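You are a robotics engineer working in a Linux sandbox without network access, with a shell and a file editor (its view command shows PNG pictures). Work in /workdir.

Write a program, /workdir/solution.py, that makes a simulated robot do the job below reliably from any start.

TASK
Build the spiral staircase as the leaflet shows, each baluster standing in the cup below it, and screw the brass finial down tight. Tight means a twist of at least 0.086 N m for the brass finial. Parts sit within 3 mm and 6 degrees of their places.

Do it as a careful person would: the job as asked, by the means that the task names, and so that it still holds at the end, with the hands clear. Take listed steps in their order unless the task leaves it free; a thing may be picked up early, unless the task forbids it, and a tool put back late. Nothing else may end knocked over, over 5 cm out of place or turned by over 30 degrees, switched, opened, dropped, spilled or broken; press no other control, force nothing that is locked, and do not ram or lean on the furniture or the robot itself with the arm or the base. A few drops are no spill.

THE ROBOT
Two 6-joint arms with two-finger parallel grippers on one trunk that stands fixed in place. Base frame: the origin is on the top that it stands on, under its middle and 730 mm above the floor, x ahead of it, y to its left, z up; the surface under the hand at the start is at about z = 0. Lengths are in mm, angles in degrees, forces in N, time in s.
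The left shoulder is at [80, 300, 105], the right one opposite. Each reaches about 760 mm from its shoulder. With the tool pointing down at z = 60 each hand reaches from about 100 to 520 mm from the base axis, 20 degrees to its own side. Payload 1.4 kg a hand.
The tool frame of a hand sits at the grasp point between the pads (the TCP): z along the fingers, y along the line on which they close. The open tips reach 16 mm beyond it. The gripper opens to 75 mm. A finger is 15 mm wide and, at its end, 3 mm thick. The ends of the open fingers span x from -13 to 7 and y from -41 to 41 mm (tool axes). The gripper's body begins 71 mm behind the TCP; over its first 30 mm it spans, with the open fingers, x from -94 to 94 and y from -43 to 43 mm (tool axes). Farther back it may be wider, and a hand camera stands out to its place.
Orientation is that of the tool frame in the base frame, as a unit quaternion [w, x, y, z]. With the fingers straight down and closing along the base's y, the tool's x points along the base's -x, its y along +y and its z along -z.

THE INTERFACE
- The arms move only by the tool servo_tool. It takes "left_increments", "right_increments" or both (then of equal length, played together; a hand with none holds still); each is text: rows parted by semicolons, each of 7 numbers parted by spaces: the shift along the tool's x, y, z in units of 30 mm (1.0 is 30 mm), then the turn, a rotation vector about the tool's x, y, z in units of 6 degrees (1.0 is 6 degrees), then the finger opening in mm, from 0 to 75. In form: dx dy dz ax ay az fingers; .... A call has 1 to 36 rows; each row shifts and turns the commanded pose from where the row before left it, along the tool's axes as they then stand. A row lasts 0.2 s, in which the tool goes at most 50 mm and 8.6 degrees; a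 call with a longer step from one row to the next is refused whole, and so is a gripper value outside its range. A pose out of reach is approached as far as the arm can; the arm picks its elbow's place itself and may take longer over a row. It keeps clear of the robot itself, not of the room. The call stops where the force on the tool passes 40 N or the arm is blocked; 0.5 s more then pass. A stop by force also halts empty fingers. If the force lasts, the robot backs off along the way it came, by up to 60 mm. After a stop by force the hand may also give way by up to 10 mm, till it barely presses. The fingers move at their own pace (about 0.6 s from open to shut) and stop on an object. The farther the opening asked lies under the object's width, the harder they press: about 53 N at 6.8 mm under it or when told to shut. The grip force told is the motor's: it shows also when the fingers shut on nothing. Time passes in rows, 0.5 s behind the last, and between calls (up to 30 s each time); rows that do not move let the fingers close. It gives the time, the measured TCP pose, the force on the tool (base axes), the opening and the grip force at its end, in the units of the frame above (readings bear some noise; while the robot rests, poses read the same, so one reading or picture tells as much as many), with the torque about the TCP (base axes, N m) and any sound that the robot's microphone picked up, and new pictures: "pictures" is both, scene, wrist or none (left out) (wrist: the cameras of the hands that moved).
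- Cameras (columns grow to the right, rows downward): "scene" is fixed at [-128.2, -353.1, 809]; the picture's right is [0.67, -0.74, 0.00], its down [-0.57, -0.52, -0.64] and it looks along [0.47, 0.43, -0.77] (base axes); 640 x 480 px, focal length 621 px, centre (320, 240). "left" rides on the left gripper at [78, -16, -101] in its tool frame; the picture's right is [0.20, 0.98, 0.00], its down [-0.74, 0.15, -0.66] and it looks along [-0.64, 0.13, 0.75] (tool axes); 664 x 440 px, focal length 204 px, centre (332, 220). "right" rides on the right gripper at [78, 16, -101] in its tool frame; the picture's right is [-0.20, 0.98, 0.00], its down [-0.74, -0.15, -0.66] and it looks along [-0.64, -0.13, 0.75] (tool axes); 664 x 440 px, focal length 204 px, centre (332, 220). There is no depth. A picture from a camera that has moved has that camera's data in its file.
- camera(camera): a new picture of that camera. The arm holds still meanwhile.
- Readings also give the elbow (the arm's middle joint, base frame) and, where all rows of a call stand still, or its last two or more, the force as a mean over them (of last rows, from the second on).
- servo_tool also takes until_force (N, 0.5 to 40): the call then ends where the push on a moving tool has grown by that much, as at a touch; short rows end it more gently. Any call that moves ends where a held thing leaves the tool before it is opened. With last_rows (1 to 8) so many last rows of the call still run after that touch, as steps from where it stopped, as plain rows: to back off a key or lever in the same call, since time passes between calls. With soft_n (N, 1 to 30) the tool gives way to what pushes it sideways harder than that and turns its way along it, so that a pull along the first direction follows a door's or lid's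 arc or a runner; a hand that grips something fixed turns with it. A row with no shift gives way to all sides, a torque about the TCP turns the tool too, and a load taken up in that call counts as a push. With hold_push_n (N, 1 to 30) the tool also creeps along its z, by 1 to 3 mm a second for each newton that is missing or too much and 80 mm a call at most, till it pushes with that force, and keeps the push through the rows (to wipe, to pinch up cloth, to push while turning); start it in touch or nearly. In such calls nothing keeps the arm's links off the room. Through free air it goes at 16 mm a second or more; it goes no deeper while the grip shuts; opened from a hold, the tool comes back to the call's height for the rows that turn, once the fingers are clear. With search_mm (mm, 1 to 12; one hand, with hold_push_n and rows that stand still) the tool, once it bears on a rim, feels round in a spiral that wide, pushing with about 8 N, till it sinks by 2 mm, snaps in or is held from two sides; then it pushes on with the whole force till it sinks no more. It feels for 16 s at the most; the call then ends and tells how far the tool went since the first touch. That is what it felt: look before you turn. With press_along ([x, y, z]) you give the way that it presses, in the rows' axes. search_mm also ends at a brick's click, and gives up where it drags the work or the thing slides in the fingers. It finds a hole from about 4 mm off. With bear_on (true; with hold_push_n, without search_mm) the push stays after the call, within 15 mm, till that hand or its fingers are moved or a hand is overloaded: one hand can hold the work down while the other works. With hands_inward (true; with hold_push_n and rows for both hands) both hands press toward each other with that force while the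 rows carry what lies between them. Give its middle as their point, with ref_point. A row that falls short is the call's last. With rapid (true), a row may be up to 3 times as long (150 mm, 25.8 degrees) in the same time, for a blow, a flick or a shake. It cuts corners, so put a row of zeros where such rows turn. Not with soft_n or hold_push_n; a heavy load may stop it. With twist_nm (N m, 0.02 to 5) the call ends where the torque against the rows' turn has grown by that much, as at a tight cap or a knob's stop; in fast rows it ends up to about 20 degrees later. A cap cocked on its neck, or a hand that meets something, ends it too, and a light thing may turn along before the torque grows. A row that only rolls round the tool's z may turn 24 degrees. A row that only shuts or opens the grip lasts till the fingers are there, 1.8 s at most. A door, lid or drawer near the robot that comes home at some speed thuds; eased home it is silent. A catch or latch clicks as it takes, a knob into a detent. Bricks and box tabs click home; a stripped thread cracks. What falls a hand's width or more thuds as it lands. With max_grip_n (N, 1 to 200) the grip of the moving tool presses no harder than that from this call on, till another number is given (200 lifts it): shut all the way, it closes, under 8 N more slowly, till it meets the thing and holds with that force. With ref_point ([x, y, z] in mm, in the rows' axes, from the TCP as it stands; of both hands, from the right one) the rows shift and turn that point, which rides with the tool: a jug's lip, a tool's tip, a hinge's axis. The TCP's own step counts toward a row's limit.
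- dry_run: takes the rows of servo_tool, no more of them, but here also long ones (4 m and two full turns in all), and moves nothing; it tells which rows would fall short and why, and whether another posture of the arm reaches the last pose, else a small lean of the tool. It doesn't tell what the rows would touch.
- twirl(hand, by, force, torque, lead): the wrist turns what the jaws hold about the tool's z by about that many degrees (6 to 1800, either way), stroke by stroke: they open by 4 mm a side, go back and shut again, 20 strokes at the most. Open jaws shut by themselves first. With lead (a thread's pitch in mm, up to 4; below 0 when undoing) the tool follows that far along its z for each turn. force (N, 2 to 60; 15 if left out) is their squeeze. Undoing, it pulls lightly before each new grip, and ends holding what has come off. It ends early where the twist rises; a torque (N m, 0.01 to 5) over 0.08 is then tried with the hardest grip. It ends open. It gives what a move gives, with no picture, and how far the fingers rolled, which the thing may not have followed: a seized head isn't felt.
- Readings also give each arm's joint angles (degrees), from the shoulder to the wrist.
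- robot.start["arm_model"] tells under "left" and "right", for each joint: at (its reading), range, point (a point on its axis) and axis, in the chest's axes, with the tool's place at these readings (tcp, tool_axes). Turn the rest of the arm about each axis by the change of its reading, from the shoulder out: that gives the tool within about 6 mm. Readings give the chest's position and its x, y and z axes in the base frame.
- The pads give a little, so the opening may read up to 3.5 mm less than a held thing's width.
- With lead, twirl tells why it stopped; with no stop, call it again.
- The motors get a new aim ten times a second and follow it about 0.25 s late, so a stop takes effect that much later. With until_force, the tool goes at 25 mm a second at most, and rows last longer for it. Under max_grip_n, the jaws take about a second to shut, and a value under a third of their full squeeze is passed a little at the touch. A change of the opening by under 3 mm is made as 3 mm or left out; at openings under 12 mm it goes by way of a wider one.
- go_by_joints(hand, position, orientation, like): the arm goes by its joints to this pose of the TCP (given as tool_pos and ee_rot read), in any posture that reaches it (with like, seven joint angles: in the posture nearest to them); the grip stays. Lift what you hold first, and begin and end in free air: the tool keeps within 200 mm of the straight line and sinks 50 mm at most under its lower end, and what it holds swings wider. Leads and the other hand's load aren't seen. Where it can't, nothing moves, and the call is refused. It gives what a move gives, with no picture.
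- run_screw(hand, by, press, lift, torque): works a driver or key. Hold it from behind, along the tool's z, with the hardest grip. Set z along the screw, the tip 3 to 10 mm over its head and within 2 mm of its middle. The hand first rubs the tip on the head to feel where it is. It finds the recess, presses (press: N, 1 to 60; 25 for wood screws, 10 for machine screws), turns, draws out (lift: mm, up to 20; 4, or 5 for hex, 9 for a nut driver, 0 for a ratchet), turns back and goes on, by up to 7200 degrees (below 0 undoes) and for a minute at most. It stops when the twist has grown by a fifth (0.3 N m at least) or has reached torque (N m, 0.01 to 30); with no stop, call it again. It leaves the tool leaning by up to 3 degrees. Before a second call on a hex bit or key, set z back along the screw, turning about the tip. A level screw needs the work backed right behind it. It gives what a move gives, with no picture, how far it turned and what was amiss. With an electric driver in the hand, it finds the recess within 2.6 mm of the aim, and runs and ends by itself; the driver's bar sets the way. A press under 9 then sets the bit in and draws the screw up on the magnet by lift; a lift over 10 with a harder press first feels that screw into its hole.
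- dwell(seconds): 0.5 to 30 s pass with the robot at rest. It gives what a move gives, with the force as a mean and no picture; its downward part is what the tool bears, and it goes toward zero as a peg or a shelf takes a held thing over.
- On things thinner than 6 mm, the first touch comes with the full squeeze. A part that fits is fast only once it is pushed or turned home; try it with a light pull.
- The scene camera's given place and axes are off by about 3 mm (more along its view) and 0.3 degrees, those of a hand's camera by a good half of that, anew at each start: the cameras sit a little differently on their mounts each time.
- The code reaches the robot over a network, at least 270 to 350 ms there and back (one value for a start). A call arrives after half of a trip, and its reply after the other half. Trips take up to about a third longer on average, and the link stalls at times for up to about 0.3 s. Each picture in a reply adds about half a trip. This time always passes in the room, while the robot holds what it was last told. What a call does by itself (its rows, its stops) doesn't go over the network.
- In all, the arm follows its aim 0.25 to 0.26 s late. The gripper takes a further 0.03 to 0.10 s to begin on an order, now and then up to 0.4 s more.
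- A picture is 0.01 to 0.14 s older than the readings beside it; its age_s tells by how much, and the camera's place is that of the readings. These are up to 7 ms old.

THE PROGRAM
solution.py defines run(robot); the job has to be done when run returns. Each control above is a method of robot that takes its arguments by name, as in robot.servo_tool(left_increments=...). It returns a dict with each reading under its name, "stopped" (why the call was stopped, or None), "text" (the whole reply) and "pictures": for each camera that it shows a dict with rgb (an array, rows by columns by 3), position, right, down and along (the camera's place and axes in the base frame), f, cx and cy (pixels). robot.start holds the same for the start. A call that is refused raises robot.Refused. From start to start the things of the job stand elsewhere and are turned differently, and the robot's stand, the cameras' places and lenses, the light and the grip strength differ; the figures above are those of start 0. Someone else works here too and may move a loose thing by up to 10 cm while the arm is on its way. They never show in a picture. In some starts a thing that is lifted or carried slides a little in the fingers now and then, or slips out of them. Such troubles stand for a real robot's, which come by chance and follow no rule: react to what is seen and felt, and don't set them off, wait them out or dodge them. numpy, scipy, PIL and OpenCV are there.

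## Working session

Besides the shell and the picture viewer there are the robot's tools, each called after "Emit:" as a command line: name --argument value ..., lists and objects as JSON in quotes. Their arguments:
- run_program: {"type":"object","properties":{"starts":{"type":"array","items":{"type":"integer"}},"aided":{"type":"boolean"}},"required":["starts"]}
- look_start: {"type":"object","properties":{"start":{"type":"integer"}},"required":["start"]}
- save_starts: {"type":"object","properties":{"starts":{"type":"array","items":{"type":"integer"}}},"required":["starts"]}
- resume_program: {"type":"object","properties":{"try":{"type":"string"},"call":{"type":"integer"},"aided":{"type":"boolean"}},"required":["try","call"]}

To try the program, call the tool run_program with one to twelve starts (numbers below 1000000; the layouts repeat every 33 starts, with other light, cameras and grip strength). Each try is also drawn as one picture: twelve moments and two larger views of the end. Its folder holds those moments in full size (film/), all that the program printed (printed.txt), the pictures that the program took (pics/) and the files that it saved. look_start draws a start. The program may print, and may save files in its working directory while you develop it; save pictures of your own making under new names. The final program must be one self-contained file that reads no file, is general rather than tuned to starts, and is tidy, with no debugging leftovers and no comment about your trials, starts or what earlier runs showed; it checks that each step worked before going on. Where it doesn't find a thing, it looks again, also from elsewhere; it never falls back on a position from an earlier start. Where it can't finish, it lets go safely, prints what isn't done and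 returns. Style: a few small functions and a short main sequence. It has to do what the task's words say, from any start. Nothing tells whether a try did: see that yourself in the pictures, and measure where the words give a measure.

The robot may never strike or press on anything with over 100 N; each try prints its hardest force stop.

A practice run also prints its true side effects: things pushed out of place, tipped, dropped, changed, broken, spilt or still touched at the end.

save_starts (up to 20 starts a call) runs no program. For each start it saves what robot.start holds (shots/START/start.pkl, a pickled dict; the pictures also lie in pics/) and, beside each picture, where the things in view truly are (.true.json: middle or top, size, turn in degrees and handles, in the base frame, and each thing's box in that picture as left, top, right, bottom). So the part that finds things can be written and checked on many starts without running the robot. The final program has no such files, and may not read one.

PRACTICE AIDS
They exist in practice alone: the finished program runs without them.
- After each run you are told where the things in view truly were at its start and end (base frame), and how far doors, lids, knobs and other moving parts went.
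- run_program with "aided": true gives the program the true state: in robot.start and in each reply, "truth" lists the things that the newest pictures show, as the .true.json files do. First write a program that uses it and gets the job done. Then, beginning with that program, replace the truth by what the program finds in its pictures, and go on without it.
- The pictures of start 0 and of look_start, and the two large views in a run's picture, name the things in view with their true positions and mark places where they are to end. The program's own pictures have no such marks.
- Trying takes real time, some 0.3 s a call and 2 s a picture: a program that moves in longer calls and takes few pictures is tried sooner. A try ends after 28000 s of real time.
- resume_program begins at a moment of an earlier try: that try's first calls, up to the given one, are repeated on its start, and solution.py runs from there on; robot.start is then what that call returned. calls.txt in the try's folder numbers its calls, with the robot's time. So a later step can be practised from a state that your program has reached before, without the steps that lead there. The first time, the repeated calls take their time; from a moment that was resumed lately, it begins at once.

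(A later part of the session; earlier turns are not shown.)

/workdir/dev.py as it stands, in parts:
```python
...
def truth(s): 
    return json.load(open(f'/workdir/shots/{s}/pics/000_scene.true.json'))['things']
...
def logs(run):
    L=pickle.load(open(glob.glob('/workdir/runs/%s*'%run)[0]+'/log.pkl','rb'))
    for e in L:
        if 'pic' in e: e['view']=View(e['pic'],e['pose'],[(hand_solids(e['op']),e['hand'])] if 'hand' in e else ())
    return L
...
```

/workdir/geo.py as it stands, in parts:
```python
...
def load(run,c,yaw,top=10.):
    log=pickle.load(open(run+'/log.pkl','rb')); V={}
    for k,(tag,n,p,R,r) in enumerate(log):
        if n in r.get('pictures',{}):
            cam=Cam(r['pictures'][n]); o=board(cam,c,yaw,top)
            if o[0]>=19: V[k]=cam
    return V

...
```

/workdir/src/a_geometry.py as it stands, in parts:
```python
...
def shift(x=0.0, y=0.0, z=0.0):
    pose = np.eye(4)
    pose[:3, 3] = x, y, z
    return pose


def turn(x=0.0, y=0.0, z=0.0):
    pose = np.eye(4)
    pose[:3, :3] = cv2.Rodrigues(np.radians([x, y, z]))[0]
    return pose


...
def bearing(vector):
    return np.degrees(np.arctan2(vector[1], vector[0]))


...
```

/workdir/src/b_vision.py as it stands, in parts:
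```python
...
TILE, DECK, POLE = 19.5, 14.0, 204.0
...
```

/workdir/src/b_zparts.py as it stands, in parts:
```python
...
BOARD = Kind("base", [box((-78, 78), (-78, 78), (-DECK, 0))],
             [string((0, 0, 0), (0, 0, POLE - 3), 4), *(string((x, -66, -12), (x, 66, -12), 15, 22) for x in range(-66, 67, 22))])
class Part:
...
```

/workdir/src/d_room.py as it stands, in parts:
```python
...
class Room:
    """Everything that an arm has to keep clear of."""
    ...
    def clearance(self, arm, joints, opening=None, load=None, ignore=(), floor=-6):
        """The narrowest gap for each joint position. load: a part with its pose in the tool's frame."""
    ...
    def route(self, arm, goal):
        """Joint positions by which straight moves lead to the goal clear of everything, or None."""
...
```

Emit:
run_program --starts '[0,1,3,6,7,12,17,20,25,26,28,31]' --aided true

```text
start 0: the program ran to its end; ended at 165 s after 57 calls; force stops 0; side effects: none; picture: runs/024_start0/film.png
truly, at the start (base frame, mm): tiled stair base middle [373.0, 125.0, 109.0], turned -83.0 degrees; stair tread middle [270.0, -32.0, 42.0], turned -90.0 degrees; stair tread middle [245.0, -138.0, 38.0], turned -1.0 degrees; stair tread middle [362.0, -32.0, 42.0], turned -90.0 degrees; stair tread middle [110.0, -76.0, 35.0], turned 100.0 degrees; stair tread middle [454.0, -32.0, 42.0], turned -90.0 degrees; stair tread middle [606.0, -128.0, 35.0], turned 47.0 degrees; stair tread middle [419.0, 306.0, 36.0], turned -98.0 degrees; stair landing middle [109.0, 94.0, 33.0], turned 107.0 degrees; pole sleeve middle [242.0, 120.0, 33.0], turned -90.0 degrees; newel post middle [242.0, 70.0, 39.0], turned -90.0 degrees; brass finial middle [240.0, 227.0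, 12.0], turned -90.0 degrees; glazed side panel middle [433.0, -294.0, 45.0], turned -90.0 degrees; glazed side panel middle [471.0, -294.0, 45.0], turned -90.0 degrees; glazed roof panel middle [352.0, -282.0, 9.0], turned -90.0 degrees; glazed roof panel middle [260.0, -282.0, 9.0], turned -90.0 degrees
truly, at the end (base frame, mm): tiled stair base middle [373.0, 125.0, 109.0], turned -83.0 degrees; stair tread middle [270.0, -32.0, 42.0], turned -90.0 degrees; stair tread middle [245.0, -138.0, 38.0], turned -1.0 degrees; stair tread middle [362.0, -32.0, 42.0], turned -90.0 degrees; stair tread middle [110.0, -76.0, 35.0], turned 100.0 degrees; stair tread middle [454.0, -32.0, 42.0], turned -90.0 degrees; stair tread middle [606.0, -128.0, 35.0], turned 47.0 degrees; stair tread middle [419.0, 306.0, 36.0], turned -98.0 degrees; stair landing middle [109.0, 94.0, 33.0], turned 107.0 degrees; pole sleeve middle [242.0, 120.0, 33.0], turned -90.0 degrees; newel post middle [242.0, 70.0, 39.0], turned -90.0 degrees; brass finial middle [240.0, 227.0, 12.0], turned -90.0 degrees; glazed roof panel middle [260.0, -282.0, 9.0], turned -90.0 degrees; glazed roof panel middle [352.0, -282.0, 9.0], turned -90.0 degrees; glazed side panel middle [433.0, -294.0, 45.0], turned -90.0 degrees; glazed side panel middle [471.0, -294.0, 45.0], turned -90.0 degrees
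24 18
real s 99

start 1: the program ran to its end; ended at 150 s after 53 calls; force stops 0; side effects: none; picture: runs/024_start1/film.png
truly, at the start (base frame, mm): tiled stair base middle [376.0, 416.0, 109.0], turned 90.0 degrees; stair tread middle [270.0, 268.0, 42.0], turned -90.0 degrees; stair tread middle [144.0, 606.0, 35.0], turned 114.0 degrees; stair tread middle [365.0, 283.0, 40.0], turned 8.0 degrees; stair tread middle [142.0, 222.0, 35.0], turned 80.0 degrees; stair tread middle [454.0, 268.0, 42.0], turned -90.0 degrees; stair tread middle [460.0, 154.0, 42.0], turned -161.0 degrees; stair tread middle [111.0, 435.0, 35.0], turned -160.0 degrees; stair landing middle [369.0, 568.0, 42.0], turned 90.0 degrees; pole sleeve middle [242.0, 420.0, 33.0], turned -90.0 degrees; newel post middle [242.0, 370.0, 39.0], turned -90.0 degrees; brass finial middle [236.0, 627.0, 11.0], turned 82.0 degrees; door gable middle [435.0, -354.0, 74.0], turned 0.0 degrees; potting bench middle [312.0, -375.0, 22.0], turned -90.0 degrees; crested ridge middle [445.0, -190.0, 21.0], turned -90.0 degrees; cactus house footing middle [320.0, -190.0, 56.0], turned -90.0 degrees
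truly, at the end (base frame, mm): tiled stair base middle [357.0, 448.0, 113.0], turned 68.0 degrees; stair tread middle [270.0, 268.0, 42.0], turned -90.0 degrees; stair tread middle [144.0, 606.0, 35.0], turned 114.0 degrees; stair tread middle [365.0, 283.0, 40.0], turned 8.0 degrees; stair tread middle [142.0, 222.0, 35.0], turned 80.0 degrees; stair tread middle [454.0, 268.0, 42.0], turned -90.0 degrees; stair tread middle [460.0, 154.0, 42.0], turned -161.0 degrees; stair tread middle [111.0, 435.0, 35.0], turned -160.0 degrees; stair landing middle [373.0, 570.0, 42.0], turned 84.0 degrees; pole sleeve middle [242.0, 420.0, 33.0], turned -90.0 degrees; newel post middle [242.0, 370.0, 39.0], turned -90.0 degrees; brass finial middle [236.0, 627.0, 11.0], turned 82.0 degrees; potting bench middle [312.0, -375.0, 22.0], turned -90.0 degrees; blue cactus planter middle [243.0, -331.0, 17.0], turned -87.0 degrees; door gable middle [435.0, -354.0, 74.0], turned 0.0 degrees; cactus house footing middle [320.0, -190.0, 56.0], turned -90.0 degrees
22 15
real s 91

start 3: the program ran to its end; ended at 16 s after 8 calls; force stops 0; side effects: none; picture: runs/024_start3/film.png
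truly, at the start (base frame, mm): tiled stair base middle [386.0, 533.0, 109.0], turned -70.0 degrees; stair tread middle [270.0, 368.0, 42.0], turned -90.0 degrees; stair tread middle [73.0, 457.0, 35.0], turned 2.0 degrees; stair tread middle [134.0, 578.0, 35.0], turned 131.0 degrees; stair tread middle [275.0, 257.0, 42.0], turned -84.0 degrees; stair tread middle [454.0, 376.0, 40.0], turned 22.0 degrees; stair tread middle [454.0, 271.0, 42.0], turned -90.0 degrees; stair tread middle [182.0, 796.0, 35.0], turned 30.0 degrees; stair landing middle [415.0, 705.0, 34.0], turned -172.0 degrees; pole sleeve middle [242.0, 520.0, 33.0], turned -90.0 degrees; newel post middle [242.0, 470.0, 39.0], turned -90.0 degrees; brass finial middle [151.0, 454.0, 9.0], turned -165.0 degrees; potting bench middle [312.0, -275.0, 22.0], turned -90.0 degrees; door gable middle [435.0, -254.0, 74.0], turned 0.0 degrees; blue cactus planter middle [243.0, -231.0, 17.0], turned -87.0 degrees; cactus house footing middle [320.0, -90.0, 56.0], turned -90.0 degrees
truly, at the end (base frame, mm): tiled stair base middle [386.0, 533.0, 109.0], turned -70.0 degrees; stair tread middle [270.0, 368.0, 42.0], turned -90.0 degrees; stair tread middle [73.0, 457.0, 35.0], turned 2.0 degrees; stair tread middle [134.0, 578.0, 35.0], turned 131.0 degrees; stair tread middle [275.0, 257.0, 42.0], turned -84.0 degrees; stair tread middle [454.0, 376.0, 40.0], turned 22.0 degrees; stair tread middle [454.0, 271.0, 42.0], turned -90.0 degrees; stair tread middle [182.0, 796.0, 35.0], turned 30.0 degrees; stair landing middle [415.0, 705.0, 34.0], turned -172.0 degrees; pole sleeve middle [242.0, 520.0, 33.0], turned -90.0 degrees; newel post middle [242.0, 470.0, 39.0], turned -90.0 degrees; brass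 finial middle [151.0, 454.0, 9.0], turned -165.0 degrees; potting bench middle [312.0, -275.0, 22.0], turned -90.0 degrees; door gable middle [435.0, -254.0, 74.0], turned 0.0 degrees; blue cactus planter middle [243.0, -231.0, 17.0], turned -87.0 degrees; cactus house footing middle [320.0, -90.0, 56.0], turned -90.0 degrees
Traceback (most recent call last):
  File "solution.py", line 714, in run
    try: test(Rec(robot))
         ~~~~^^^^^^^^^^^^
  File "solution.py", line 739, in test
    if room.clearance(arm,q)[0]>10: room.travel(arm,q); shot(arm,'sweep')
                                    ~~~~~~~~~~~^^^^^^^
  File "solution.py", line 691, in travel
    raise Trouble(f"the {arm.name} arm finds no free way")
<run_path>.Trouble: the left arm finds no free way
real s 8

start 6: the program ran to its end; ended at 147 s after 51 calls; force stops 0; side effects: none; picture: runs/024_start6/film.png
truly, at the start (base frame, mm): tiled stair base middle [366.0, 136.0, 109.0], turned -89.0 degrees; stair tread middle [134.0, 27.0, 35.0], turned 140.0 degrees; stair tread middle [293.0, -140.0, 40.0], turned 115.0 degrees; stair tread middle [362.0, -32.0, 42.0], turned -90.0 degrees; stair tread middle [429.0, -126.0, 40.0], turned -11.0 degrees; stair tread middle [454.0, -32.0, 42.0], turned -90.0 degrees; stair tread middle [635.0, -66.0, 35.0], turned 119.0 degrees; stair tread middle [209.0, 182.0, 37.0], turned 164.0 degrees; stair landing middle [369.0, 325.0, 36.0], turned 132.0 degrees; brass finial middle [271.0, -34.0, 14.0], turned -43.0 degrees; glazed side panel middle [433.0, -294.0, 45.0], turned -90.0 degrees; glazed side panel middle [471.0, -294.0, 45.0], turned -90.0 degrees; glazed roof panel middle [352.0, -282.0, 9.0], turned -90.0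 degrees; glazed roof panel middle [260.0, -282.0, 9.0], turned -90.0 degrees; crested ridge middle [445.0, -490.0, 21.0], turned -90.0 degrees; cactus house footing middle [320.0, -490.0, 56.0], turned -90.0 degrees
truly, at the end (base frame, mm): tiled stair base middle [366.0, 136.0, 109.0], turned -89.0 degrees; stair tread middle [134.0, 27.0, 35.0], turned 140.0 degrees; stair tread middle [293.0, -140.0, 40.0], turned 115.0 degrees; stair tread middle [362.0, -32.0, 42.0], turned -90.0 degrees; stair tread middle [429.0, -126.0, 40.0], turned -11.0 degrees; stair tread middle [454.0, -32.0, 42.0], turned -90.0 degrees; stair tread middle [635.0, -66.0, 35.0], turned 119.0 degrees; stair tread middle [209.0, 182.0, 37.0], turned 164.0 degrees; stair landing middle [369.0, 325.0, 36.0], turned 132.0 degrees; pole sleeve middle [242.0, 120.0, 33.0], turned -90.0 degrees; newel post middle [242.0, 70.0, 39.0], turned -90.0 degrees; brass finial middle [271.0, -34.0, 14.0], turned -43.0 degrees; glazed roof panel middle [260.0, -282.0, 9.0], turned -90.0 degrees; glazed roof panel middle [352.0, -282.0, 9.0], turned -90.0 degrees; glazed side panel middle [433.0, -294.0, 45.0], turned -90.0 degrees; glazed side panel middle [471.0, -294.0, 45.0], turned -90.0 degrees
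21 12
real s 88

start 7: the program ran to its end; ended at 161 s after 57 calls; force stops 0; side effects: none; picture: runs/024_start7/film.png
truly, at the start (base frame, mm): tiled stair base middle [396.0, 115.0, 109.0], turned -91.0 degrees; stair tread middle [225.0, 12.0, 36.0], turned -1.0 degrees; stair tread middle [136.0, 125.0, 35.0], turned 115.0 degrees; stair tread middle [362.0, -32.0, 42.0], turned -90.0 degrees; stair tread middle [240.0, -137.0, 38.0], turned 95.0 degrees; stair tread middle [454.0, -32.0, 42.0], turned -90.0 degrees; stair tread middle [463.0, -123.0, 40.0], turned 41.0 degrees; stair tread middle [224.0, 306.0, 40.0], turned -74.0 degrees; stair landing middle [438.0, 273.0, 33.0], turned 155.0 degrees; pole sleeve middle [242.0, 120.0, 33.0], turned -90.0 degrees; newel post middle [242.0, 70.0, 39.0], turned -90.0 degrees; brass finial middle [322.0, 278.0, 14.0], turned 153.0 degrees; glazed side panel middle [433.0, -294.0, 45.0], turned -90.0 degrees; glazed side panel middle [471.0, -294.0, 45.0], turned -90.0 degrees; glazed roof panel middle [352.0, -282.0, 9.0], turned -90.0 degrees; glazed roof panel middle [260.0, -282.0, 9.0], turned -90.0 degrees
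truly, at the end (base frame, mm): tiled stair base middle [396.0, 115.0, 109.0], turned -91.0 degrees; stair tread middle [225.0, 12.0, 36.0], turned -1.0 degrees; stair tread middle [136.0, 125.0, 35.0], turned 115.0 degrees; stair tread middle [362.0, -32.0, 42.0], turned -90.0 degrees; stair tread middle [240.0, -137.0, 38.0], turned 95.0 degrees; stair tread middle [454.0, -32.0, 42.0], turned -90.0 degrees; stair tread middle [463.0, -123.0, 40.0], turned 41.0 degrees; stair tread middle [224.0, 306.0, 40.0], turned -74.0 degrees; stair landing middle [438.0, 273.0, 33.0], turned 155.0 degrees; pole sleeve middle [242.0, 120.0, 33.0], turned -90.0 degrees; newel post middle [242.0, 70.0, 39.0], turned -90.0 degrees; brass finial middle [322.0, 278.0, 14.0], turned 153.0 degrees; glazed roof panel middle [260.0, -282.0, 9.0], turned -90.0 degrees; glazed roof panel middle [352.0, -282.0, 9.0], turned -90.0 degrees; glazed side panel middle [433.0, -294.0, 45.0], turned -90.0 degrees; glazed side panel middle [471.0, -294.0, 45.0], turned -90.0 degrees
24 19
real s 95

start 12: the program ran to its end; ended at 163 s after 57 calls; force stops 0; side effects: none; picture: runs/024_start12/film.png
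truly, at the start (base frame, mm): tiled stair base middle [407.0, 122.0, 109.0], turned -175.0 degrees; stair tread middle [147.0, 116.0, 35.0], turned 60.0 degrees; stair tread middle [270.0, -129.0, 42.0], turned -90.0 degrees; stair tread middle [166.0, -141.0, 35.0], turned -74.0 degrees; stair tread middle [586.0, -109.0, 35.0], turned 20.0 degrees; stair tread middle [454.0, -32.0, 42.0], turned -90.0 degrees; stair tread middle [454.0, -129.0, 42.0], turned -90.0 degrees; stair tread middle [212.0, 265.0, 35.0], turned -118.0 degrees; stair landing middle [447.0, 280.0, 33.0], turned -82.0 degrees; pole sleeve middle [242.0, 120.0, 33.0], turned -90.0 degrees; newel post middle [242.0, 70.0, 39.0], turned -90.0 degrees; brass finial middle [138.0, -29.0, 9.0], turned -141.0 degrees; glazed side panel middle [433.0, -294.0, 45.0], turned -90.0 degrees; glazed side panel middle [471.0, -294.0, 45.0], turned -90.0 degrees; glazed roof panel middle [352.0, -282.0, 9.0], turned -90.0 degrees; glazed roof panel middle [260.0, -282.0, 9.0], turned -90.0 degrees
truly, at the end (base frame, mm): tiled stair base middle [407.0, 122.0, 109.0], turned -175.0 degrees; stair tread middle [147.0, 116.0, 35.0], turned 60.0 degrees; stair tread middle [270.0, -129.0, 42.0], turned -90.0 degrees; stair tread middle [166.0, -141.0, 35.0], turned -74.0 degrees; stair tread middle [586.0, -109.0, 35.0], turned 20.0 degrees; stair tread middle [454.0, -32.0, 42.0], turned -90.0 degrees; stair tread middle [454.0, -129.0, 42.0], turned -90.0 degrees; stair tread middle [212.0, 265.0, 35.0], turned -118.0 degrees; stair landing middle [447.0, 280.0, 33.0], turned -82.0 degrees; pole sleeve middle [242.0, 120.0, 33.0], turned -90.0 degrees; newel post middle [242.0, 70.0, 39.0], turned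 -90.0 degrees; brass finial middle [138.0, -29.0, 9.0], turned -141.0 degrees; glazed roof panel middle [260.0, -282.0, 9.0], turned -90.0 degrees; glazed roof panel middle [352.0, -282.0, 9.0], turned -90.0 degrees; glazed side panel middle [433.0, -294.0, 45.0], turned -90.0 degrees; glazed side panel middle [471.0, -294.0, 45.0], turned -90.0 degrees
24 18
real s 97

start 17: the program ran to its end; ended at 168 s after 59 calls; force stops 0; side effects: none; picture: runs/024_start17/film.png
truly, at the start (base frame, mm): tiled stair base middle [366.0, 165.0, 109.0], turned -89.0 degrees; stair tread middle [204.0, 18.0, 37.0], turned -171.0 degrees; stair tread middle [270.0, -79.0, 42.0], turned -90.0 degrees; stair tread middle [362.0, 18.0, 42.0], turned -90.0 degrees; stair tread middle [362.0, -79.0, 42.0], turned -90.0 degrees; stair tread middle [454.0, 18.0, 42.0], turned -90.0 degrees; stair tread middle [454.0, -79.0, 42.0], turned -90.0 degrees; stair landing middle [437.0, 410.0, 33.0], turned -47.0 degrees; pole sleeve middle [242.0, 170.0, 33.0], turned -90.0 degrees; newel post middle [242.0, 120.0, 39.0], turned -90.0 degrees; brass finial middle [149.0, 190.0, 9.0], turned 113.0 degrees; glazed side panel middle [433.0, -244.0, 45.0], turned -90.0 degrees; glazed side panel middle [471.0, -244.0, 45.0], turned -90.0 degrees; glazed roof panel middle [352.0, -232.0, 9.0], turned -90.0 degrees; crested ridge middle [445.0, -440.0, 21.0], turned -90.0 degrees; glazed roof panel middle [260.0, -232.0, 9.0], turned -90.0 degrees
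truly, at the end (base frame, mm): tiled stair base middle [366.0, 165.0, 109.0], turned -89.0 degrees; stair tread middle [204.0, 18.0, 37.0], turned -171.0 degrees; stair tread middle [270.0, -79.0, 42.0], turned -90.0 degrees; stair tread middle [362.0, 18.0, 42.0], turned -90.0 degrees; stair tread middle [362.0, -79.0, 42.0], turned -90.0 degrees; stair tread middle [454.0, 18.0, 42.0], turned -90.0 degrees; stair tread middle [454.0, -79.0, 42.0], turned -90.0 degrees; stair tread middle [205.0, 281.0, 37.0], turned 137.0 degrees; stair landing middle [437.0, 410.0, 33.0], turned -47.0 degrees; pole sleeve middle [242.0, 170.0, 33.0], turned -90.0 degrees; newel post middle [242.0, 120.0, 39.0], turned -90.0 degrees; brass finial middle [149.0, 190.0, 9.0], turned 113.0 degrees; glazed roof panel middle [260.0, -232.0, 9.0], turned -90.0 degrees; glazed roof panel middle [352.0, -232.0, 9.0], turned -90.0 degrees; cactus house footing middle [320.0, -440.0, 56.0], turned -90.0 degrees; glazed side panel middle [433.0, -244.0, 45.0], turned -90.0 degrees
25 20
real s 100

start 20: the program ran to its end; ended at 167 s after 57 calls; force stops 0; side effects: none; picture: runs/024_start20/film.png
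truly, at the start (base frame, mm): tiled stair base middle [389.0, 128.0, 109.0], turned -93.0 degrees; stair tread middle [214.0, 21.0, 37.0], turned 5.0 degrees; stair tread middle [262.0, -101.0, 41.0], turned -7.0 degrees; stair tread middle [109.0, 181.0, 35.0], turned 42.0 degrees; stair tread middle [364.0, -146.0, 40.0], turned -88.0 degrees; stair tread middle [454.0, -32.0, 42.0], turned -90.0 degrees; stair tread middle [484.0, -141.0, 39.0], turned 50.0 degrees; stair tread middle [278.0, 338.0, 37.0], turned -114.0 degrees; stair landing middle [448.0, 294.0, 34.0], turned -48.0 degrees; pole sleeve middle [242.0, 120.0, 33.0], turned -90.0 degrees; newel post middle [242.0, 70.0, 39.0], turned -90.0 degrees; brass finial middle [165.0, 260.0, 9.0], turned 5.0 degrees; glazed side panel middle [433.0, -294.0, 45.0], turned -90.0 degrees; glazed side panel middle [471.0, -294.0, 45.0], turned -90.0 degrees; glazed roof panel middle [352.0, -282.0, 9.0], turned -90.0 degrees; glazed roof panel middle [260.0, -282.0, 9.0], turned -90.0 degrees
truly, at the end (base frame, mm): tiled stair base middle [350.0, 127.0, 109.0], turned -95.0 degrees; stair tread middle [214.0, 21.0, 37.0], turned 5.0 degrees; stair tread middle [262.0, -101.0, 41.0], turned -7.0 degrees; stair tread middle [109.0, 181.0, 35.0], turned 42.0 degrees; stair tread middle [364.0, -146.0, 40.0], turned -88.0 degrees; stair tread middle [454.0, -32.0, 42.0], turned -90.0 degrees; stair tread middle [484.0, -141.0, 39.0], turned 50.0 degrees; stair tread middle [278.0, 338.0, 37.0], turned -114.0 degrees; stair landing middle [448.0, 294.0, 34.0], turned -48.0 degrees; pole sleeve middle [242.0, 120.0, 33.0], turned -90.0 degrees; newel post middle [242.0, 70.0, 39.0], turned -90.0 degrees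; brass finial middle [165.0, 260.0, 9.0], turned 5.0 degrees; glazed roof panel middle [260.0, -282.0, 9.0], turned -90.0 degrees; glazed roof panel middle [352.0, -282.0, 9.0], turned -90.0 degrees; glazed side panel middle [433.0, -294.0, 45.0], turned -90.0 degrees; glazed side panel middle [471.0, -294.0, 45.0], turned -90.0 degrees
24 17
real s 103

start 25: the program ran to its end; ended at 175 s after 60 calls; force stops 0; side effects: none; picture: runs/024_start25/film.png
truly, at the start (base frame, mm): tiled stair base middle [357.0, 325.0, 109.0], turned 180.0 degrees; stair tread middle [155.0, 149.0, 35.0], turned -163.0 degrees; stair tread middle [270.0, 71.0, 42.0], turned -90.0 degrees; stair tread middle [362.0, 168.0, 42.0], turned -90.0 degrees; stair tread middle [149.0, 386.0, 35.0], turned -162.0 degrees; stair tread middle [454.0, 168.0, 42.0], turned -90.0 degrees; stair tread middle [530.0, 18.0, 35.0], turned 101.0 degrees; stair tread middle [294.0, 582.0, 35.0], turned 164.0 degrees; stair landing middle [456.0, 517.0, 33.0], turned -121.0 degrees; newel post middle [242.0, 270.0, 39.0], turned -90.0 degrees; brass finial middle [340.0, 76.0, 14.0], turned -4.0 degrees; crested ridge middle [445.0, -290.0, 21.0], turned -90.0 degrees; cactus house footing middle [320.0, -290.0, 56.0], turned -90.0 degrees; door gable middle [435.0, -454.0, 74.0], turned 0.0 degrees; glazed side panel middle [433.0, -94.0, 45.0], turned -90.0 degrees; potting bench middle [312.0, -475.0, 22.0], turned -90.0 degrees
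truly, at the end (base frame, mm): tiled stair base middle [407.0, 299.0, 109.0], turned 179.0 degrees; stair tread middle [155.0, 149.0, 35.0], turned -163.0 degrees; stair tread middle [270.0, 71.0, 42.0], turned -90.0 degrees; stair tread middle [362.0, 168.0, 42.0], turned -90.0 degrees; stair tread middle [149.0, 386.0, 35.0], turned -162.0 degrees; stair tread middle [454.0, 168.0, 42.0], turned -90.0 degrees; stair tread middle [530.0, 18.0, 35.0], turned 101.0 degrees; stair tread middle [294.0, 582.0, 35.0], turned 164.0 degrees; stair landing middle [456.0, 517.0, 33.0], turned -121.0 degrees; pole sleeve middle [242.0, 320.0, 33.0], turned -90.0 degrees; newel post middle [242.0, 270.0, 39.0], turned -90.0 degrees; brass finial middle [340.0, 76.0, 14.0], turned -4.0 degrees; cactus house footing middle [320.0, -290.0, 56.0], turned -90.0 degrees; blue cactus planter middle [243.0, -431.0, 17.0], turned -87.0 degrees; potting bench middle [312.0, -475.0, 22.0], turned -90.0 degrees; door gable middle [435.0, -454.0, 74.0], turned 0.0 degrees
the right arm finds no free way
25 16
real s 103

start 26: the program ran to its end; ended at 150 s after 57 calls; force stops 0; side effects: none; picture: runs/024_start26/film.png
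truly, at the start (base frame, mm): tiled stair base middle [304.0, 113.0, 109.0], turned -167.0 degrees; stair tread middle [220.0, -32.0, 42.0], turned -90.0 degrees; stair tread middle [153.0, -132.0, 36.0], turned 105.0 degrees; stair tread middle [102.0, 5.0, 35.0], turned 130.0 degrees; stair tread middle [303.0, -116.0, 42.0], turned -99.0 degrees; stair tread middle [404.0, -32.0, 42.0], turned -90.0 degrees; stair tread middle [424.0, -140.0, 41.0], turned 13.0 degrees; stair tread middle [399.0, 297.0, 35.0], turned -104.0 degrees; stair landing middle [66.0, 143.0, 33.0], turned 88.0 degrees; pole sleeve middle [192.0, 120.0, 33.0], turned -90.0 degrees; newel post middle [192.0, 70.0, 39.0], turned -90.0 degrees; brass finial middle [221.0, 364.0, 9.0], turned 67.0 degrees; glazed side panel middle [383.0, -294.0, 45.0], turned -90.0 degrees; glazed side panel middle [421.0, -294.0, 45.0], turned -90.0 degrees; glazed roof panel middle [302.0, -282.0, 9.0], turned -90.0 degrees; staircase leaflet middle [570.0, 193.0, 133.0], turned -91.0 degrees
truly, at the end (base frame, mm): tiled stair base middle [304.0, 113.0, 109.0], turned -167.0 degrees; stair tread middle [220.0, -32.0, 42.0], turned -90.0 degrees; stair tread middle [153.0, -132.0, 36.0], turned 105.0 degrees; stair tread middle [102.0, 5.0, 35.0], turned 130.0 degrees; stair tread middle [303.0, -116.0, 42.0], turned -99.0 degrees; stair tread middle [404.0, -32.0, 42.0], turned -90.0 degrees; stair tread middle [424.0, -140.0, 41.0], turned 13.0 degrees; stair tread middle [399.0, 297.0, 35.0], turned -104.0 degrees; stair landing middle [66.0, 143.0, 33.0], turned 88.0 degrees; pole sleeve middle [192.0, 120.0, 33.0], turned -90.0 degrees; newel post middle [192.0, 70.0, 39.0], turned -90.0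 degrees; brass finial middle [221.0, 364.0, 9.0], turned 67.0 degrees; glazed roof panel middle [210.0, -282.0, 9.0], turned -90.0 degrees; glazed side panel middle [383.0, -294.0, 45.0], turned -90.0 degrees; glazed roof panel middle [302.0, -282.0, 9.0], turned -90.0 degrees; glazed side panel middle [421.0, -294.0, 45.0], turned -90.0 degrees
  !! 37 servo_tool None ['left hand out of reach, approached as far as the arm can']
  !! 55 servo_tool None ['right hand out of reach, approached as far as the arm can']
24 16
real s 91

start 28: the program ran to its end; ended at 144 s after 51 calls; force stops 0; side effects: none; picture: runs/024_start28/film.png
truly, at the start (base frame, mm): tiled stair base middle [418.0, 139.0, 109.0], turned 86.0 degrees; stair tread middle [156.0, -23.0, 35.0], turned 169.0 degrees; stair tread middle [176.0, -120.0, 35.0], turned -74.0 degrees; stair tread middle [119.0, 86.0, 35.0], turned 145.0 degrees; stair tread middle [306.0, -130.0, 40.0], turned 90.0 degrees; stair tread middle [297.0, -15.0, 42.0], turned -123.0 degrees; stair tread middle [559.0, -114.0, 35.0], turned -13.0 degrees; stair tread middle [224.0, 284.0, 36.0], turned -85.0 degrees; stair landing middle [349.0, 347.0, 35.0], turned 168.0 degrees; pole sleeve middle [242.0, 120.0, 33.0], turned -90.0 degrees; newel post middle [242.0, 70.0, 39.0], turned -90.0 degrees; brass finial middle [282.0, 225.0, 12.0], turned -105.0 degrees; glazed side panel middle [433.0, -294.0, 45.0], turned -90.0 degrees; glazed side panel middle [471.0, -294.0, 45.0], turned -90.0 degrees; glazed roof panel middle [352.0, -282.0, 9.0], turned -90.0 degrees; glazed roof panel middle [260.0, -282.0, 9.0], turned -90.0 degrees
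truly, at the end (base frame, mm): tiled stair base middle [418.0, 139.0, 109.0], turned 86.0 degrees; stair tread middle [156.0, -23.0, 35.0], turned 169.0 degrees; stair tread middle [176.0, -120.0, 35.0], turned -74.0 degrees; stair tread middle [306.0, -130.0, 40.0], turned 90.0 degrees; stair tread middle [297.0, -15.0, 42.0], turned -123.0 degrees; stair tread middle [559.0, -114.0, 35.0], turned -13.0 degrees; stair tread middle [224.0, 284.0, 36.0], turned -85.0 degrees; stair landing middle [349.0, 347.0, 35.0], turned 168.0 degrees; pole sleeve middle [242.0, 120.0, 33.0], turned -90.0 degrees; newel post middle [242.0, 70.0, 39.0], turned -90.0 degrees; brass finial middle [282.0, 225.0, 12.0], turned -105.0 degrees; glazed roof panel middle [260.0, -282.0, 9.0], turned -90.0 degrees; glazed roof panel middle [352.0, -282.0, 9.0], turned -90.0 degrees; glazed side panel middle [433.0, -294.0, 45.0], turned -90.0 degrees; glazed side panel middle [471.0, -294.0, 45.0], turned -90.0 degrees; cactus house footing middle [320.0, -490.0, 56.0], turned -90.0 degrees
21 14
real s 83

start 31: the program ran to its end; ended at 165 s after 57 calls; force stops 0; side effects: none; picture: runs/024_start31/film.png
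truly, at the start (base frame, mm): tiled stair base middle [392.0, 116.0, 109.0], turned -101.0 degrees; stair tread middle [318.0, 301.0, 40.0], turned -51.0 degrees; stair tread middle [153.0, 110.0, 35.0], turned -112.0 degrees; stair tread middle [110.0, 29.0, 35.0], turned -6.0 degrees; stair tread middle [153.0, -112.0, 35.0], turned -82.0 degrees; stair tread middle [454.0, -32.0, 42.0], turned -90.0 degrees; stair tread middle [602.0, -111.0, 35.0], turned 28.0 degrees; stair tread middle [193.0, 292.0, 37.0], turned 174.0 degrees; stair landing middle [447.0, 308.0, 33.0], turned 100.0 degrees; pole sleeve middle [242.0, 120.0, 33.0], turned -90.0 degrees; newel post middle [242.0, 70.0, 39.0], turned -90.0 degrees; brass finial middle [345.0, -77.0, 14.0], turned 163.0 degrees; glazed side panel middle [433.0, -294.0, 45.0], turned -90.0 degrees; glazed side panel middle [471.0, -294.0, 45.0], turned -90.0 degrees; glazed roof panel middle [352.0, -282.0, 9.0], turned -90.0 degrees; glazed roof panel middle [260.0, -282.0, 9.0], turned -90.0 degrees
truly, at the end (base frame, mm): tiled stair base middle [392.0, 116.0, 109.0], turned -101.0 degrees; stair tread middle [318.0, 301.0, 40.0], turned -51.0 degrees; stair tread middle [153.0, 110.0, 35.0], turned -112.0 degrees; stair tread middle [110.0, 29.0, 35.0], turned -6.0 degrees; stair tread middle [153.0, -112.0, 35.0], turned -82.0 degrees; stair tread middle [454.0, -32.0, 42.0], turned -90.0 degrees; stair tread middle [602.0, -111.0, 35.0], turned 28.0 degrees; stair tread middle [193.0, 292.0, 37.0], turned 174.0 degrees; stair landing middle [447.0, 308.0, 33.0], turned 100.0 degrees; pole sleeve middle [242.0, 120.0, 33.0], turned -90.0 degrees; newel post middle [242.0, 70.0, 39.0], turned -90.0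 degrees; brass finial middle [345.0, -77.0, 14.0], turned 163.0 degrees; glazed roof panel middle [260.0, -282.0, 9.0], turned -90.0 degrees; glazed roof panel middle [352.0, -282.0, 9.0], turned -90.0 degrees; glazed side panel middle [433.0, -294.0, 45.0], turned -90.0 degrees; glazed side panel middle [471.0, -294.0, 45.0], turned -90.0 degrees
24 15
real s 98
```

View /workdir/runs/024_start25/film.png

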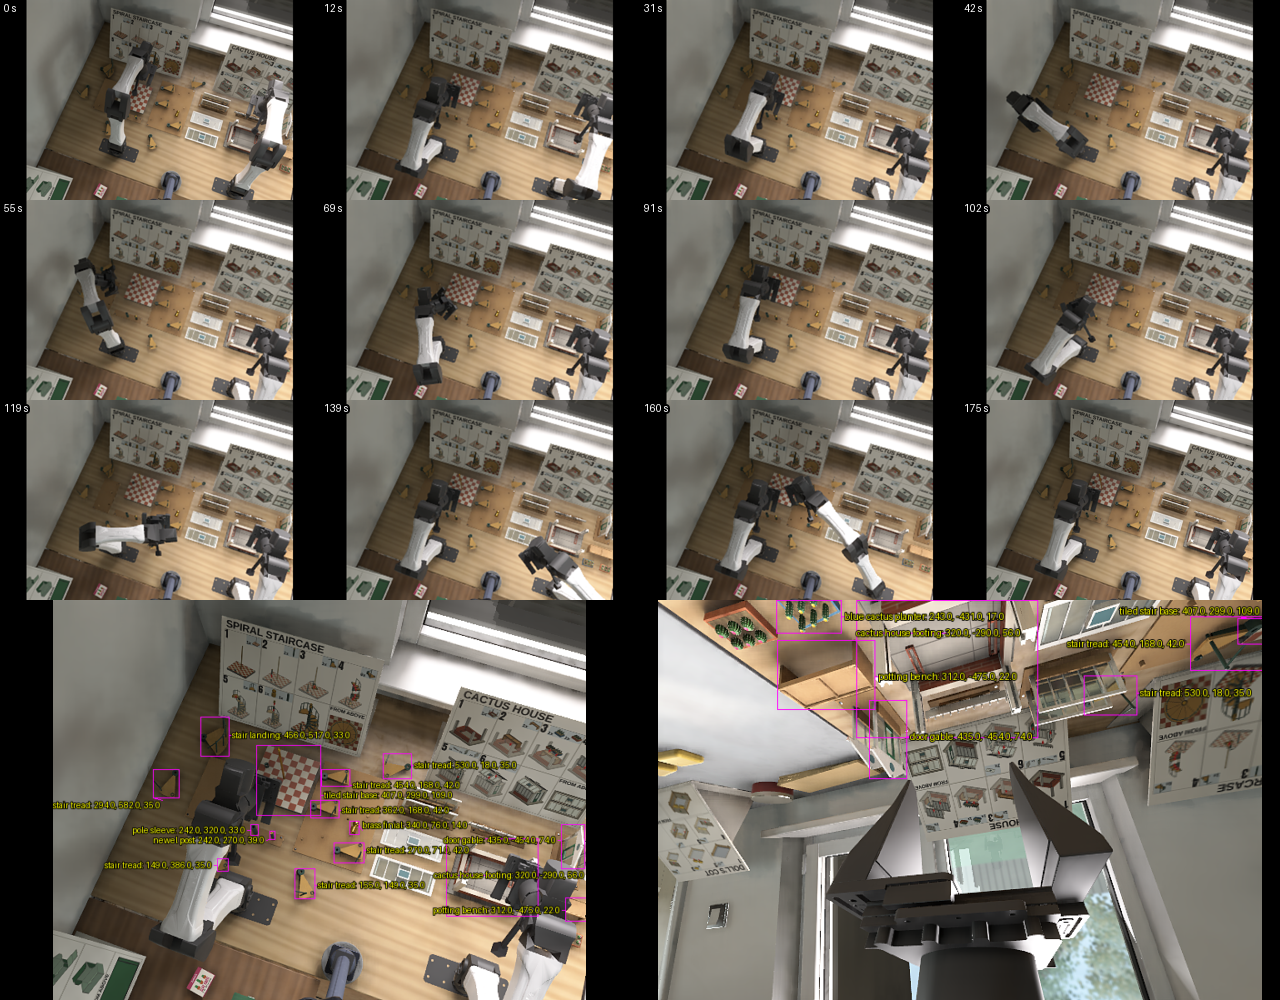

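```bash
cd /workdir; cat > tmp/t.py <<'E'
exec(open('dev.py').read())
for s in (1,20,25):
    print('start',s)
    for i,e in enumerate(logs('024_start%d/'%s) if 0 else pickle.load(open('runs/024_start%d/log.pkl'%s,'rb'))):
        B=e.get('seen')
        if 'q' in e: print(i,e['tag'],e['arm'],e['hand'][:3,3],'lag',abs(e['q']-e['aim']).max().round(1),None if B is None else (B[:3,3],round(bearing(B[:3,0])%180)))
E
python3 tmp/t.py
```

```text
start 1
0 sweep left [118.05 140.05 164.17] lag 0.2 None
1 sweep left [199.44 203.53 164.92] lag 0.2 (array([369.71, 397.42,  10.02]), 93)
2 sweep left [229.11 299.62 164.8 ] lag 0.2 (array([384.86, 415.62,  25.24]), 93)
3 sweep left [198.28 396.83 164.77] lag 0.3 (array([385.69, 439.21,  31.09]), 93)
4 sweep left [117.05 460.01 167.23] lag 0.5 (array([376.29, 462.18,  27.17]), 93)
5 cal left [218.07 546.92 113.15] lag 0.5 None
6 cal left [311.64 531.64 144.99] lag 0.4 (array([375.79, 440.03,  17.59]), 92)
7 cal left [364.72 525.24 114.87] lag 0.5 (array([386.96, 432.24,  14.62]), 93)
8 cal left [279.08 383.34 140.51] lag 0.4 (array([381.53, 430.04,  29.14]), 92)
9 cal left [312.13 354.09 109.37] lag 0.4 None
10 cal left [353.43 382.36 168.02] lag 0.4 (array([367.2 , 457.36,  20.62]), 71)
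11 cal left [305.78 352.7  180.84] lag 0.3 (array([367.3 , 453.02,  29.66]), 70)
12 cal left [359.1  371.76 132.36] lag 0.2 (array([365.64, 449.58,  27.78]), 70)
13 cal left [444.67 302.28 148.61] lag 0.2 (array([365.71, 440.83,   7.46]), 71)
14 cal left [303.73 269.7  244.23] lag 0.5 (array([370.55, 430.27,  20.57]), 70)
15 cal left [218.24 270.91 176.68] lag 0.6 (array([356.69, 426.17,  24.78]), 69)
16 cal left [246.7  267.73 154.22] lag 0.8 (array([355.79, 429.49,  14.75]), 70)
17 sweep right [ 227.27 -329.73  219.66] lag 0.3 None
18 sweep right [ 213.39 -228.88  220.09] lag 0.2 None
19 sweep right [ 144.8  -152.79  219.78] lag 0.2 None
21 cal right [389.84 137.06 210.03] lag 0.6 (array([348.49, 443.37,  14.21]), 70)
start 20
0 sweep left [118.33 140.37 164.69] lag 0.1 (array([386.39, 143.89,  13.94]), 90)
1 sweep left [198.95 202.52 164.23] lag 0.2 (array([388.13, 139.42,  12.01]), 90)
2 sweep left [229.09 299.85 164.63] lag 0.2 (array([392.67, 135.88,  12.81]), 90)
3 cal left [429.85 254.14 142.41] lag 0.5 None
4 cal left [282.79 237.66 134.91] lag 0.5 (array([346.22, 129.66,  11.34]), 87)
5 cal left [437.2  214.31 113.25] lag 0.4 (array([348.64, 123.47,  16.79]), 87)
6 cal left [453.98 247.57 176.81] lag 0.3 None
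7 cal left [299.88 135.34 109.07] lag 0.3 (array([345.44, 128.35,  12.25]), 87)
8 cal left [261.33 202.02 133.3 ] lag 0.5 (array([349.2 , 127.36,  14.02]), 87)
9 cal left [292.7  150.01 178.28] lag 3.5 (array([344.95, 128.73,  17.25]), 87)
10 cal left [283.07 193.52 113.32] lag 0.4 (array([353.68, 126.77,  15.28]), 87)
11 cal left [292.85 125.52 229.76] lag 0.3 (array([349.56, 126.15,  14.02]), 88)
12 cal left [243.12 111.67 221.72] lag 0.3 (array([343.08, 130.81,  11.9 ]), 87)
13 cal left [332.36   6.27 123.24] lag 0.6 (array([348.5 , 123.42,  12.35]), 87)
14 cal left [199.71  90.86 153.32] lag 0.4 (array([350.09, 128.19,  13.6 ]), 87)
15 sweep right [ 226.63 -329.84  218.97] lag 0.3 None
16 sweep right [ 213.45 -228.53  218.97] lag 0.3 (array([349.75, 139.18,  30.16]), 85)
17 sweep right [ 144.85 -153.31  218.84] lag 0.2 None
19 cal right [379.15 -99.83 187.33] lag 0.3 (array([353.72, 131.65,  26.21]), 85)
20 cal right [401.13  35.94 127.37] lag 0.5 (array([345.21, 131.04,  24.14]), 85)
21 cal right [361.82 -12.61 210.64] lag 0.7 (array([345.88, 139.8 ,  25.13]), 85)
22 cal right [332.19   6.89 137.84] lag 0.4 None
23 cal right [165.08 135.06 158.8 ] lag 0.5 None
start 25
0 sweep left [117.73 139.46 164.29] lag 0.2 None
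1 sweep left [199.27 203.   164.05] lag 0.2 None
2 sweep left [229.53 300.72 164.75] lag 0.2 (array([400.87, 302.96,   7.3 ]), 1)
3 sweep left [197.89 397.09 164.51] lag 0.3 (array([407.41, 296.75,  10.84]), 1)
4 sweep left [117.37 458.94 164.89] lag 0.3 None
5 cal left [238.32 491.42 113.05] lag 0.5 None
6 cal left [343.57 407.37 135.62] lag 0.2 (array([406.16, 295.75,  13.4 ]), 1)
7 cal left [364.12 429.9  113.5 ] lag 0.2 (array([407.76, 295.92,  13.13]), 0)
8 cal left [265.42 307.73 131.35] lag 0.6 (array([403.93, 296.23,   5.33]), 180)
9 cal left [415.6  415.28 134.65] lag 0.6 (array([406.35, 297.46,  14.49]), 1)
10 cal left [412.46 411.87 127.69] lag 0.5 (array([405.33, 298.23,  14.95]), 1)
11 cal left [281.57 319.64 228.17] lag 0.5 (array([401.84, 297.45,   7.51]), 1)
12 cal left [312.69 274.85 119.11] lag 0.2 (array([404.05, 299.97,   4.73]), 0)
13 cal left [202.07 315.03 202.22] lag 1.1 (array([402.89, 301.11,   1.36]), 0)
14 cal left [399.19 216.18 162.92] lag 0.2 (array([401.8 , 298.6 ,  10.96]), 1)
15 cal left [373.63 241.52 122.73] lag 0.5 (array([405.15, 299.89,   7.54]), 0)
16 cal left [225.02 155.86 130.79] lag 0.3 None
17 sweep right [ 227.38 -330.19  218.66] lag 0.2 None
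18 sweep right [ 214.43 -227.76  217.88] lag 0.4 None
19 sweep right [ 144.93 -153.31  220.05] lag 0.3 None
21 cal right [348.21  88.31 228.59] lag 0.1 (array([415.29, 299.47,  10.06]), 0)
22 cal right [296.88 114.45 177.19] lag 0.4 (array([410.61, 302.55,  12.92]), 0)
23 cal right [364.44 180.27 153.58] lag 0.3 (array([414.38, 299.04,  13.02]), 0)
24 cal right [238.49 100.27 213.07] lag 0.3 (array([419.01, 296.23,  12.73]), 180)
```

```bash
cd /workdir; cat > tmp/t.py <<'E'
exec(open('dev.py').read())
for s in range(33):
    st=pickle.load(open('shots/%d/start.pkl'%s,'rb')); b=[t for t in truth(s) if 'base' in t['name']][0]
    print(s,np.array(st['left_tool_pos']),np.array(st['left_ee_rot']),np.array(st['right_tool_pos']),'base',b['centre'][:2],'scene',np.array(st['pictures']['scene']['position']))
E
python3 tmp/t.py; ls runs/024_start25 runs/024_start25/film; head -12 runs/024_start25/calls.txt | cut -c1-200
```

```text
0 [398.2 294.2 116.2] [-0.01 -0.    1.   -0.01] [ 398.2 -294.4  122.1] base [373.0, 125.0] scene [-128.2 -353.1  809. ]
1 [187.9 628.5  99.8] [ 0.01 -0.01  1.    0.01] [ 398.1 -294.6  123.4] base [376.0, 416.0] scene [ -68.1  125.8 1098.6]
2 [183.9 625.6 115.1] [-0.01 -0.01  1.   -0.  ] [ 397.9 -294.8  123.7] base [359.0, 420.0] scene [-315.1 -700.7  953.3]
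3 [184.7 623.6 119.1] [-0.   -0.01  1.    0.  ] [ 306.1 -295.2  124.5] base [386.0, 533.0] scene [-171.9  510.1 1497.8]
4 [397.6 294.3 115.9] [-0.01 -0.    1.   -0.01] [ 397.4 -295.2  122.6] base [354.0, 216.0] scene [-163.9  317.4 1307.6]
5 [397.2 293.7 118.7] [-0.01 -0.    1.   -0.01] [ 306.  -295.1  125.6] base [400.0, 507.0] scene [-167.1   43.6 1454.3]
6 [397.1 294.6 106.8] [-0.01 -0.    1.   -0.01] [ 397.9 -295.1  121.9] base [366.0, 136.0] scene [  -29.4 -1042.5   532. ]
7 [397.8 294.9 114. ] [-0.01 -0.    1.   -0.  ] [ 398.  -294.5  121.8] base [396.0, 115.0] scene [-268.3 -505.6  643.4]
8 [398.1 293.8 114.4] [-0.01 -0.    1.   -0.01] [ 398.  -294.6  122. ] base [390.0, 130.0] scene [ -445.8 -1592.4  1282.1]
9 [398.  293.6 115.8] [-0.01 -0.    1.   -0.01] [ 397.2 -294.8  123.1] base [376.0, 112.0] scene [ -99.9  117.6 1348.5]
10 [398.4 294.6 114.6] [-0.   -0.    1.   -0.01] [ 398.7 -294.5  122.1] base [413.0, 134.0] scene [ -46.9 -330.6  871.1]
11 [397.2 294.4 114.9] [-0.01 -0.    1.   -0.01] [ 397.9 -295.1  122.6] base [398.0, 123.0] scene [  85.9 -190.5 1001.6]
12 [397.5 294.5 114.6] [-0.01 -0.    1.   -0.01] [ 398.3 -294.5  122. ] base [407.0, 122.0] scene [ -54.8 -419.8  863.2]
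13 [398.1 294.1 114.7] [-0.01 -0.    1.   -0.01] [ 398.1 -294.9  122.3] base [379.0, 104.0] scene [ -600.1 -1074.8  1040.8]
14 [397.8 294.3 114.5] [-0.01 -0.    1.   -0.01] [ 398.1 -294.7  122. ] base [389.0, 121.0] scene [  22.8 -175.9 1058.1]
15 [397.4 294.4 114.4] [-0.01 -0.    1.   -0.01] [ 398.1 -295.   121.9] base [412.0, 124.0] scene [-142.7 -561.4  738.8]
16 [397.9 294.7 114.5] [-0.01 -0.    1.   -0.01] [ 398.1 -294.2  121.7] base [393.0, 116.0] scene [ -82.5 -398.5  825.9]
17 [397.2 293.9 115. ] [-0.01 -0.    1.   -0.01] [ 398.2 -294.6  122.1] base [366.0, 165.0] scene [-32.7 291.6 987.5]
18 [398.  294.8 114.6] [-0.01 -0.    1.   -0.  ] [ 397.9 -294.6  121.9] base [402.0, 122.0] scene [-225.4 -514.6  664.4]
19 [397.8 294.  107.7] [-0.01 -0.    1.   -0.01] [ 398.  -294.9  121.7] base [408.0, 125.0] scene [ 19.2  29.5 985.1]
20 [396.9 294.4 114.7] [-0.01 -0.    1.   -0.01] [ 397.9 -295.4  122.3] base [389.0, 128.0] scene [ -71.3 -145.8  992.1]
21 [397.  294.2 115.7] [-0.01 -0.    1.   -0.01] [ 398.  -295.   122.7] base [393.0, 122.0] scene [-112.4  224.5 1314.7]
22 [397.5 293.8 114.5] [-0.   -0.    1.   -0.01] [ 398.5 -294.7  121.8] base [360.0, 107.0] scene [-96.3  27.4 980.3]
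23 [395.  293.6 116.7] [-0.01 -0.    1.   -0.01] [ 397.5 -294.   121.7] base [405.0, 135.0] scene [ 90.  323.7 963.6]
24 [398.  294.4 116. ] [-0.01 -0.    1.   -0.01] [ 397.4 -294.9  122.7] base [354.0, 100.0] scene [ 31.1 -62.9 975.2]
25 [397.7 300.3 116. ] [-0.01 -0.    1.   -0.  ] [ 397.4 -294.1  123.1] base [357.0, 325.0] scene [ -55.2   25.2 1412.5]
26 [397.7 294.5 115.8] [-0.01 -0.    1.   -0.01] [ 397.7 -294.4  122.8] base [304.0, 113.0] scene [-325.5 -654.7  477.7]
27 [397.5 300.  114.3] [-0.01  0.    1.   -0.  ] [ 398.2 -294.6  121.8] base [360.0, 329.0] scene [ -62.1 -165.4 1367.2]
28 [398.1 294.2 115.7] [-0.01 -0.    1.   -0.01] [ 398.9 -294.6  121.4] base [418.0, 139.0] scene [ -80.1 -603.1  689.8]
29 [397.8 294.9 104.7] [-0.01 -0.    1.   -0.01] [ 397.4 -294.6  122.1] base [376.0, 129.0] scene [-251.8 -511.5  718.9]
30 [398.1 297.  111.9] [-0.01 -0.    1.   -0.  ] [ 398.2 -295.1  122. ] base [348.0, 243.0] scene [ -37.3  192.8 1382.9]
31 [397.9 294.2 119.2] [-0.01 -0.    1.   -0.01] [ 398.  -294.5  122. ] base [392.0, 116.0] scene [-303.4 -596.9  517.4]
32 [387.7 219.7 130.8] [-0.01  0.    1.   -0.01] [ 398.1 -294.6  125.1] base [398.0, 315.0] scene [ -78.5 -524.8 1222.8]
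runs/024_start25:
calls.txt
film
film.png
log.pkl
pics
printed.txt
solution.py

runs/024_start25/film:
00_0s.png
01_12s.png
02_31s.png
03_42s.png
04_55s.png
05_69s.png
06_91s.png
07_102s.png
08_119s.png
09_139s.png
10_160s.png
11_175s.png
1 0.9 s go_by_joints
2 2.4 s servo_tool
3 5.1 s servo_tool
4 7.2 s servo_tool
5 8.3 s go_by_joints
6 9.5 s servo_tool
7 12.4 s servo_tool
8 14.5 s servo_tool
9 20.6 s servo_tool
10 20.9 s camera
11 25.8 s servo_tool
12 26.2 s camera
```

```bash
cd /workdir; sed -n 22,32p runs/024_start1/calls.txt; ls runs/024_start1/film; sed -n 12,20p runs/024_start20/calls.txt; ls runs/024_start20/film; cat > tmp/t.py <<'E'
exec(open('dev.py').read())
for s,idx in ((1,(7,8,9,10)),(20,(2,3,4))):
    class R: start=pickle.load(open('shots/%d/start.pkl'%s,'rb'))
    room=Room(R); L=room.left; t=[t for t in truth(s) if 'base' in t['name']][0]; room.parts=[Part(BOARD,shift(*t['centre'][:2],DECK)@turn(z=t['yaw']))]
    E=pickle.load(open('runs/024_start%d/log.pkl'%s,'rb'))
    for i,j in zip(idx,idx[1:]):
        L.aim=E[i]['aim']; way=np.linspace(E[i]['aim'],E[j]['aim'],15)
        print(s,i,j,E[i]['aim'],E[j]['aim'],len(room.route(L,E[j]['aim'])),room.clearance(L,way).round())
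E
python3 tmp/t.py; python3 - <<'E'
from PIL import Image
import glob
f=sorted(glob.glob('/workdir/runs/024_start1/film/*'))[4:8]
ims=[Image.open(x) for x in f]; print(f,ims[0].size)
w,h=ims[0].size; M=Image.new('RGB',(2*w,2*h))
for i,m in enumerate(ims): M.paste(m,(i%2*w,i//2*h))
M.save('/workdir/tmp/a.png')
E
```

```text
22 57.2 s camera
23 63.0 s servo_tool
24 63.2 s camera
25 71.1 s servo_tool
26 71.3 s camera
27 76.5 s servo_tool
28 76.7 s camera
29 82.6 s servo_tool
30 82.8 s camera
31 88.1 s servo_tool
32 88.4 s camera
00_0s.png
01_14s.png
02_29s.png
03_40s.png
04_52s.png
05_63s.png
06_83s.png
07_94s.png
08_105s.png
09_125s.png
10_136s.png
11_150s.png
12 26.1 s camera
13 31.0 s servo_tool
14 31.4 s camera
15 38.4 s servo_tool
16 38.8 s camera
17 43.7 s servo_tool
18 44.0 s camera
19 49.0 s servo_tool
20 49.4 s camera
00_0s.png
01_12s.png
02_26s.png
03_44s.png
04_54s.png
05_67s.png
06_81s.png
07_93s.png
08_106s.png
09_127s.png
10_152s.png
11_167s.png
1 7 8 [-34.51  26.29  74.03  73.66  85.12 -38.95] [-29.63 -14.22 113.7   70.59  63.76 -68.41] 2 [39. 30. 19.  8. -4.  1.  6. 11. 14. 17. 19. 21. 21. 24. 29.]
1 8 9 [-29.63 -14.22 113.7   70.59  63.76 -68.41] [-24.16 -32.25 139.63  31.66  64.79 -26.13] 1 [29. 30. 31. 32. 32. 32. 30. 29. 28. 28. 27. 26. 26. 27. 29.]
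1 9 10 [-24.16 -32.25 139.63  31.66  64.79 -26.13] [-17.26  10.77  81.92  80.24  92.15  16.8 ] 1 [29. 27. 25. 23. 22. 21. 20. 18. 18. 19. 20. 20. 21. 21. 21.]
20 2 3 [ -0.   -14.59 107.66  83.93  90.     0.  ] [ -7.22  22.06  79.53  82.15  42.45 -95.05] 1 [ 38.  39.  43.  51.  61.  70.  68.  74.  79.  84.  89.  93.  97. 100.  95.]
20 3 4 [ -7.22  22.06  79.53  82.15  42.45 -95.05] [ -6.59 -21.39 124.33  63.11  45.2  -70.58] 1 [ 95.  95.  94.  94.  94.  94.  95.  96.  97.  99. 101.  92.  79.  66.  54.]
['/workdir/runs/024_start1/film/04_52s.png', '/workdir/runs/024_start1/film/05_63s.png', '/workdir/runs/024_start1/film/06_83s.png', '/workdir/runs/024_start1/film/07_94s.png'] (640, 400)
```

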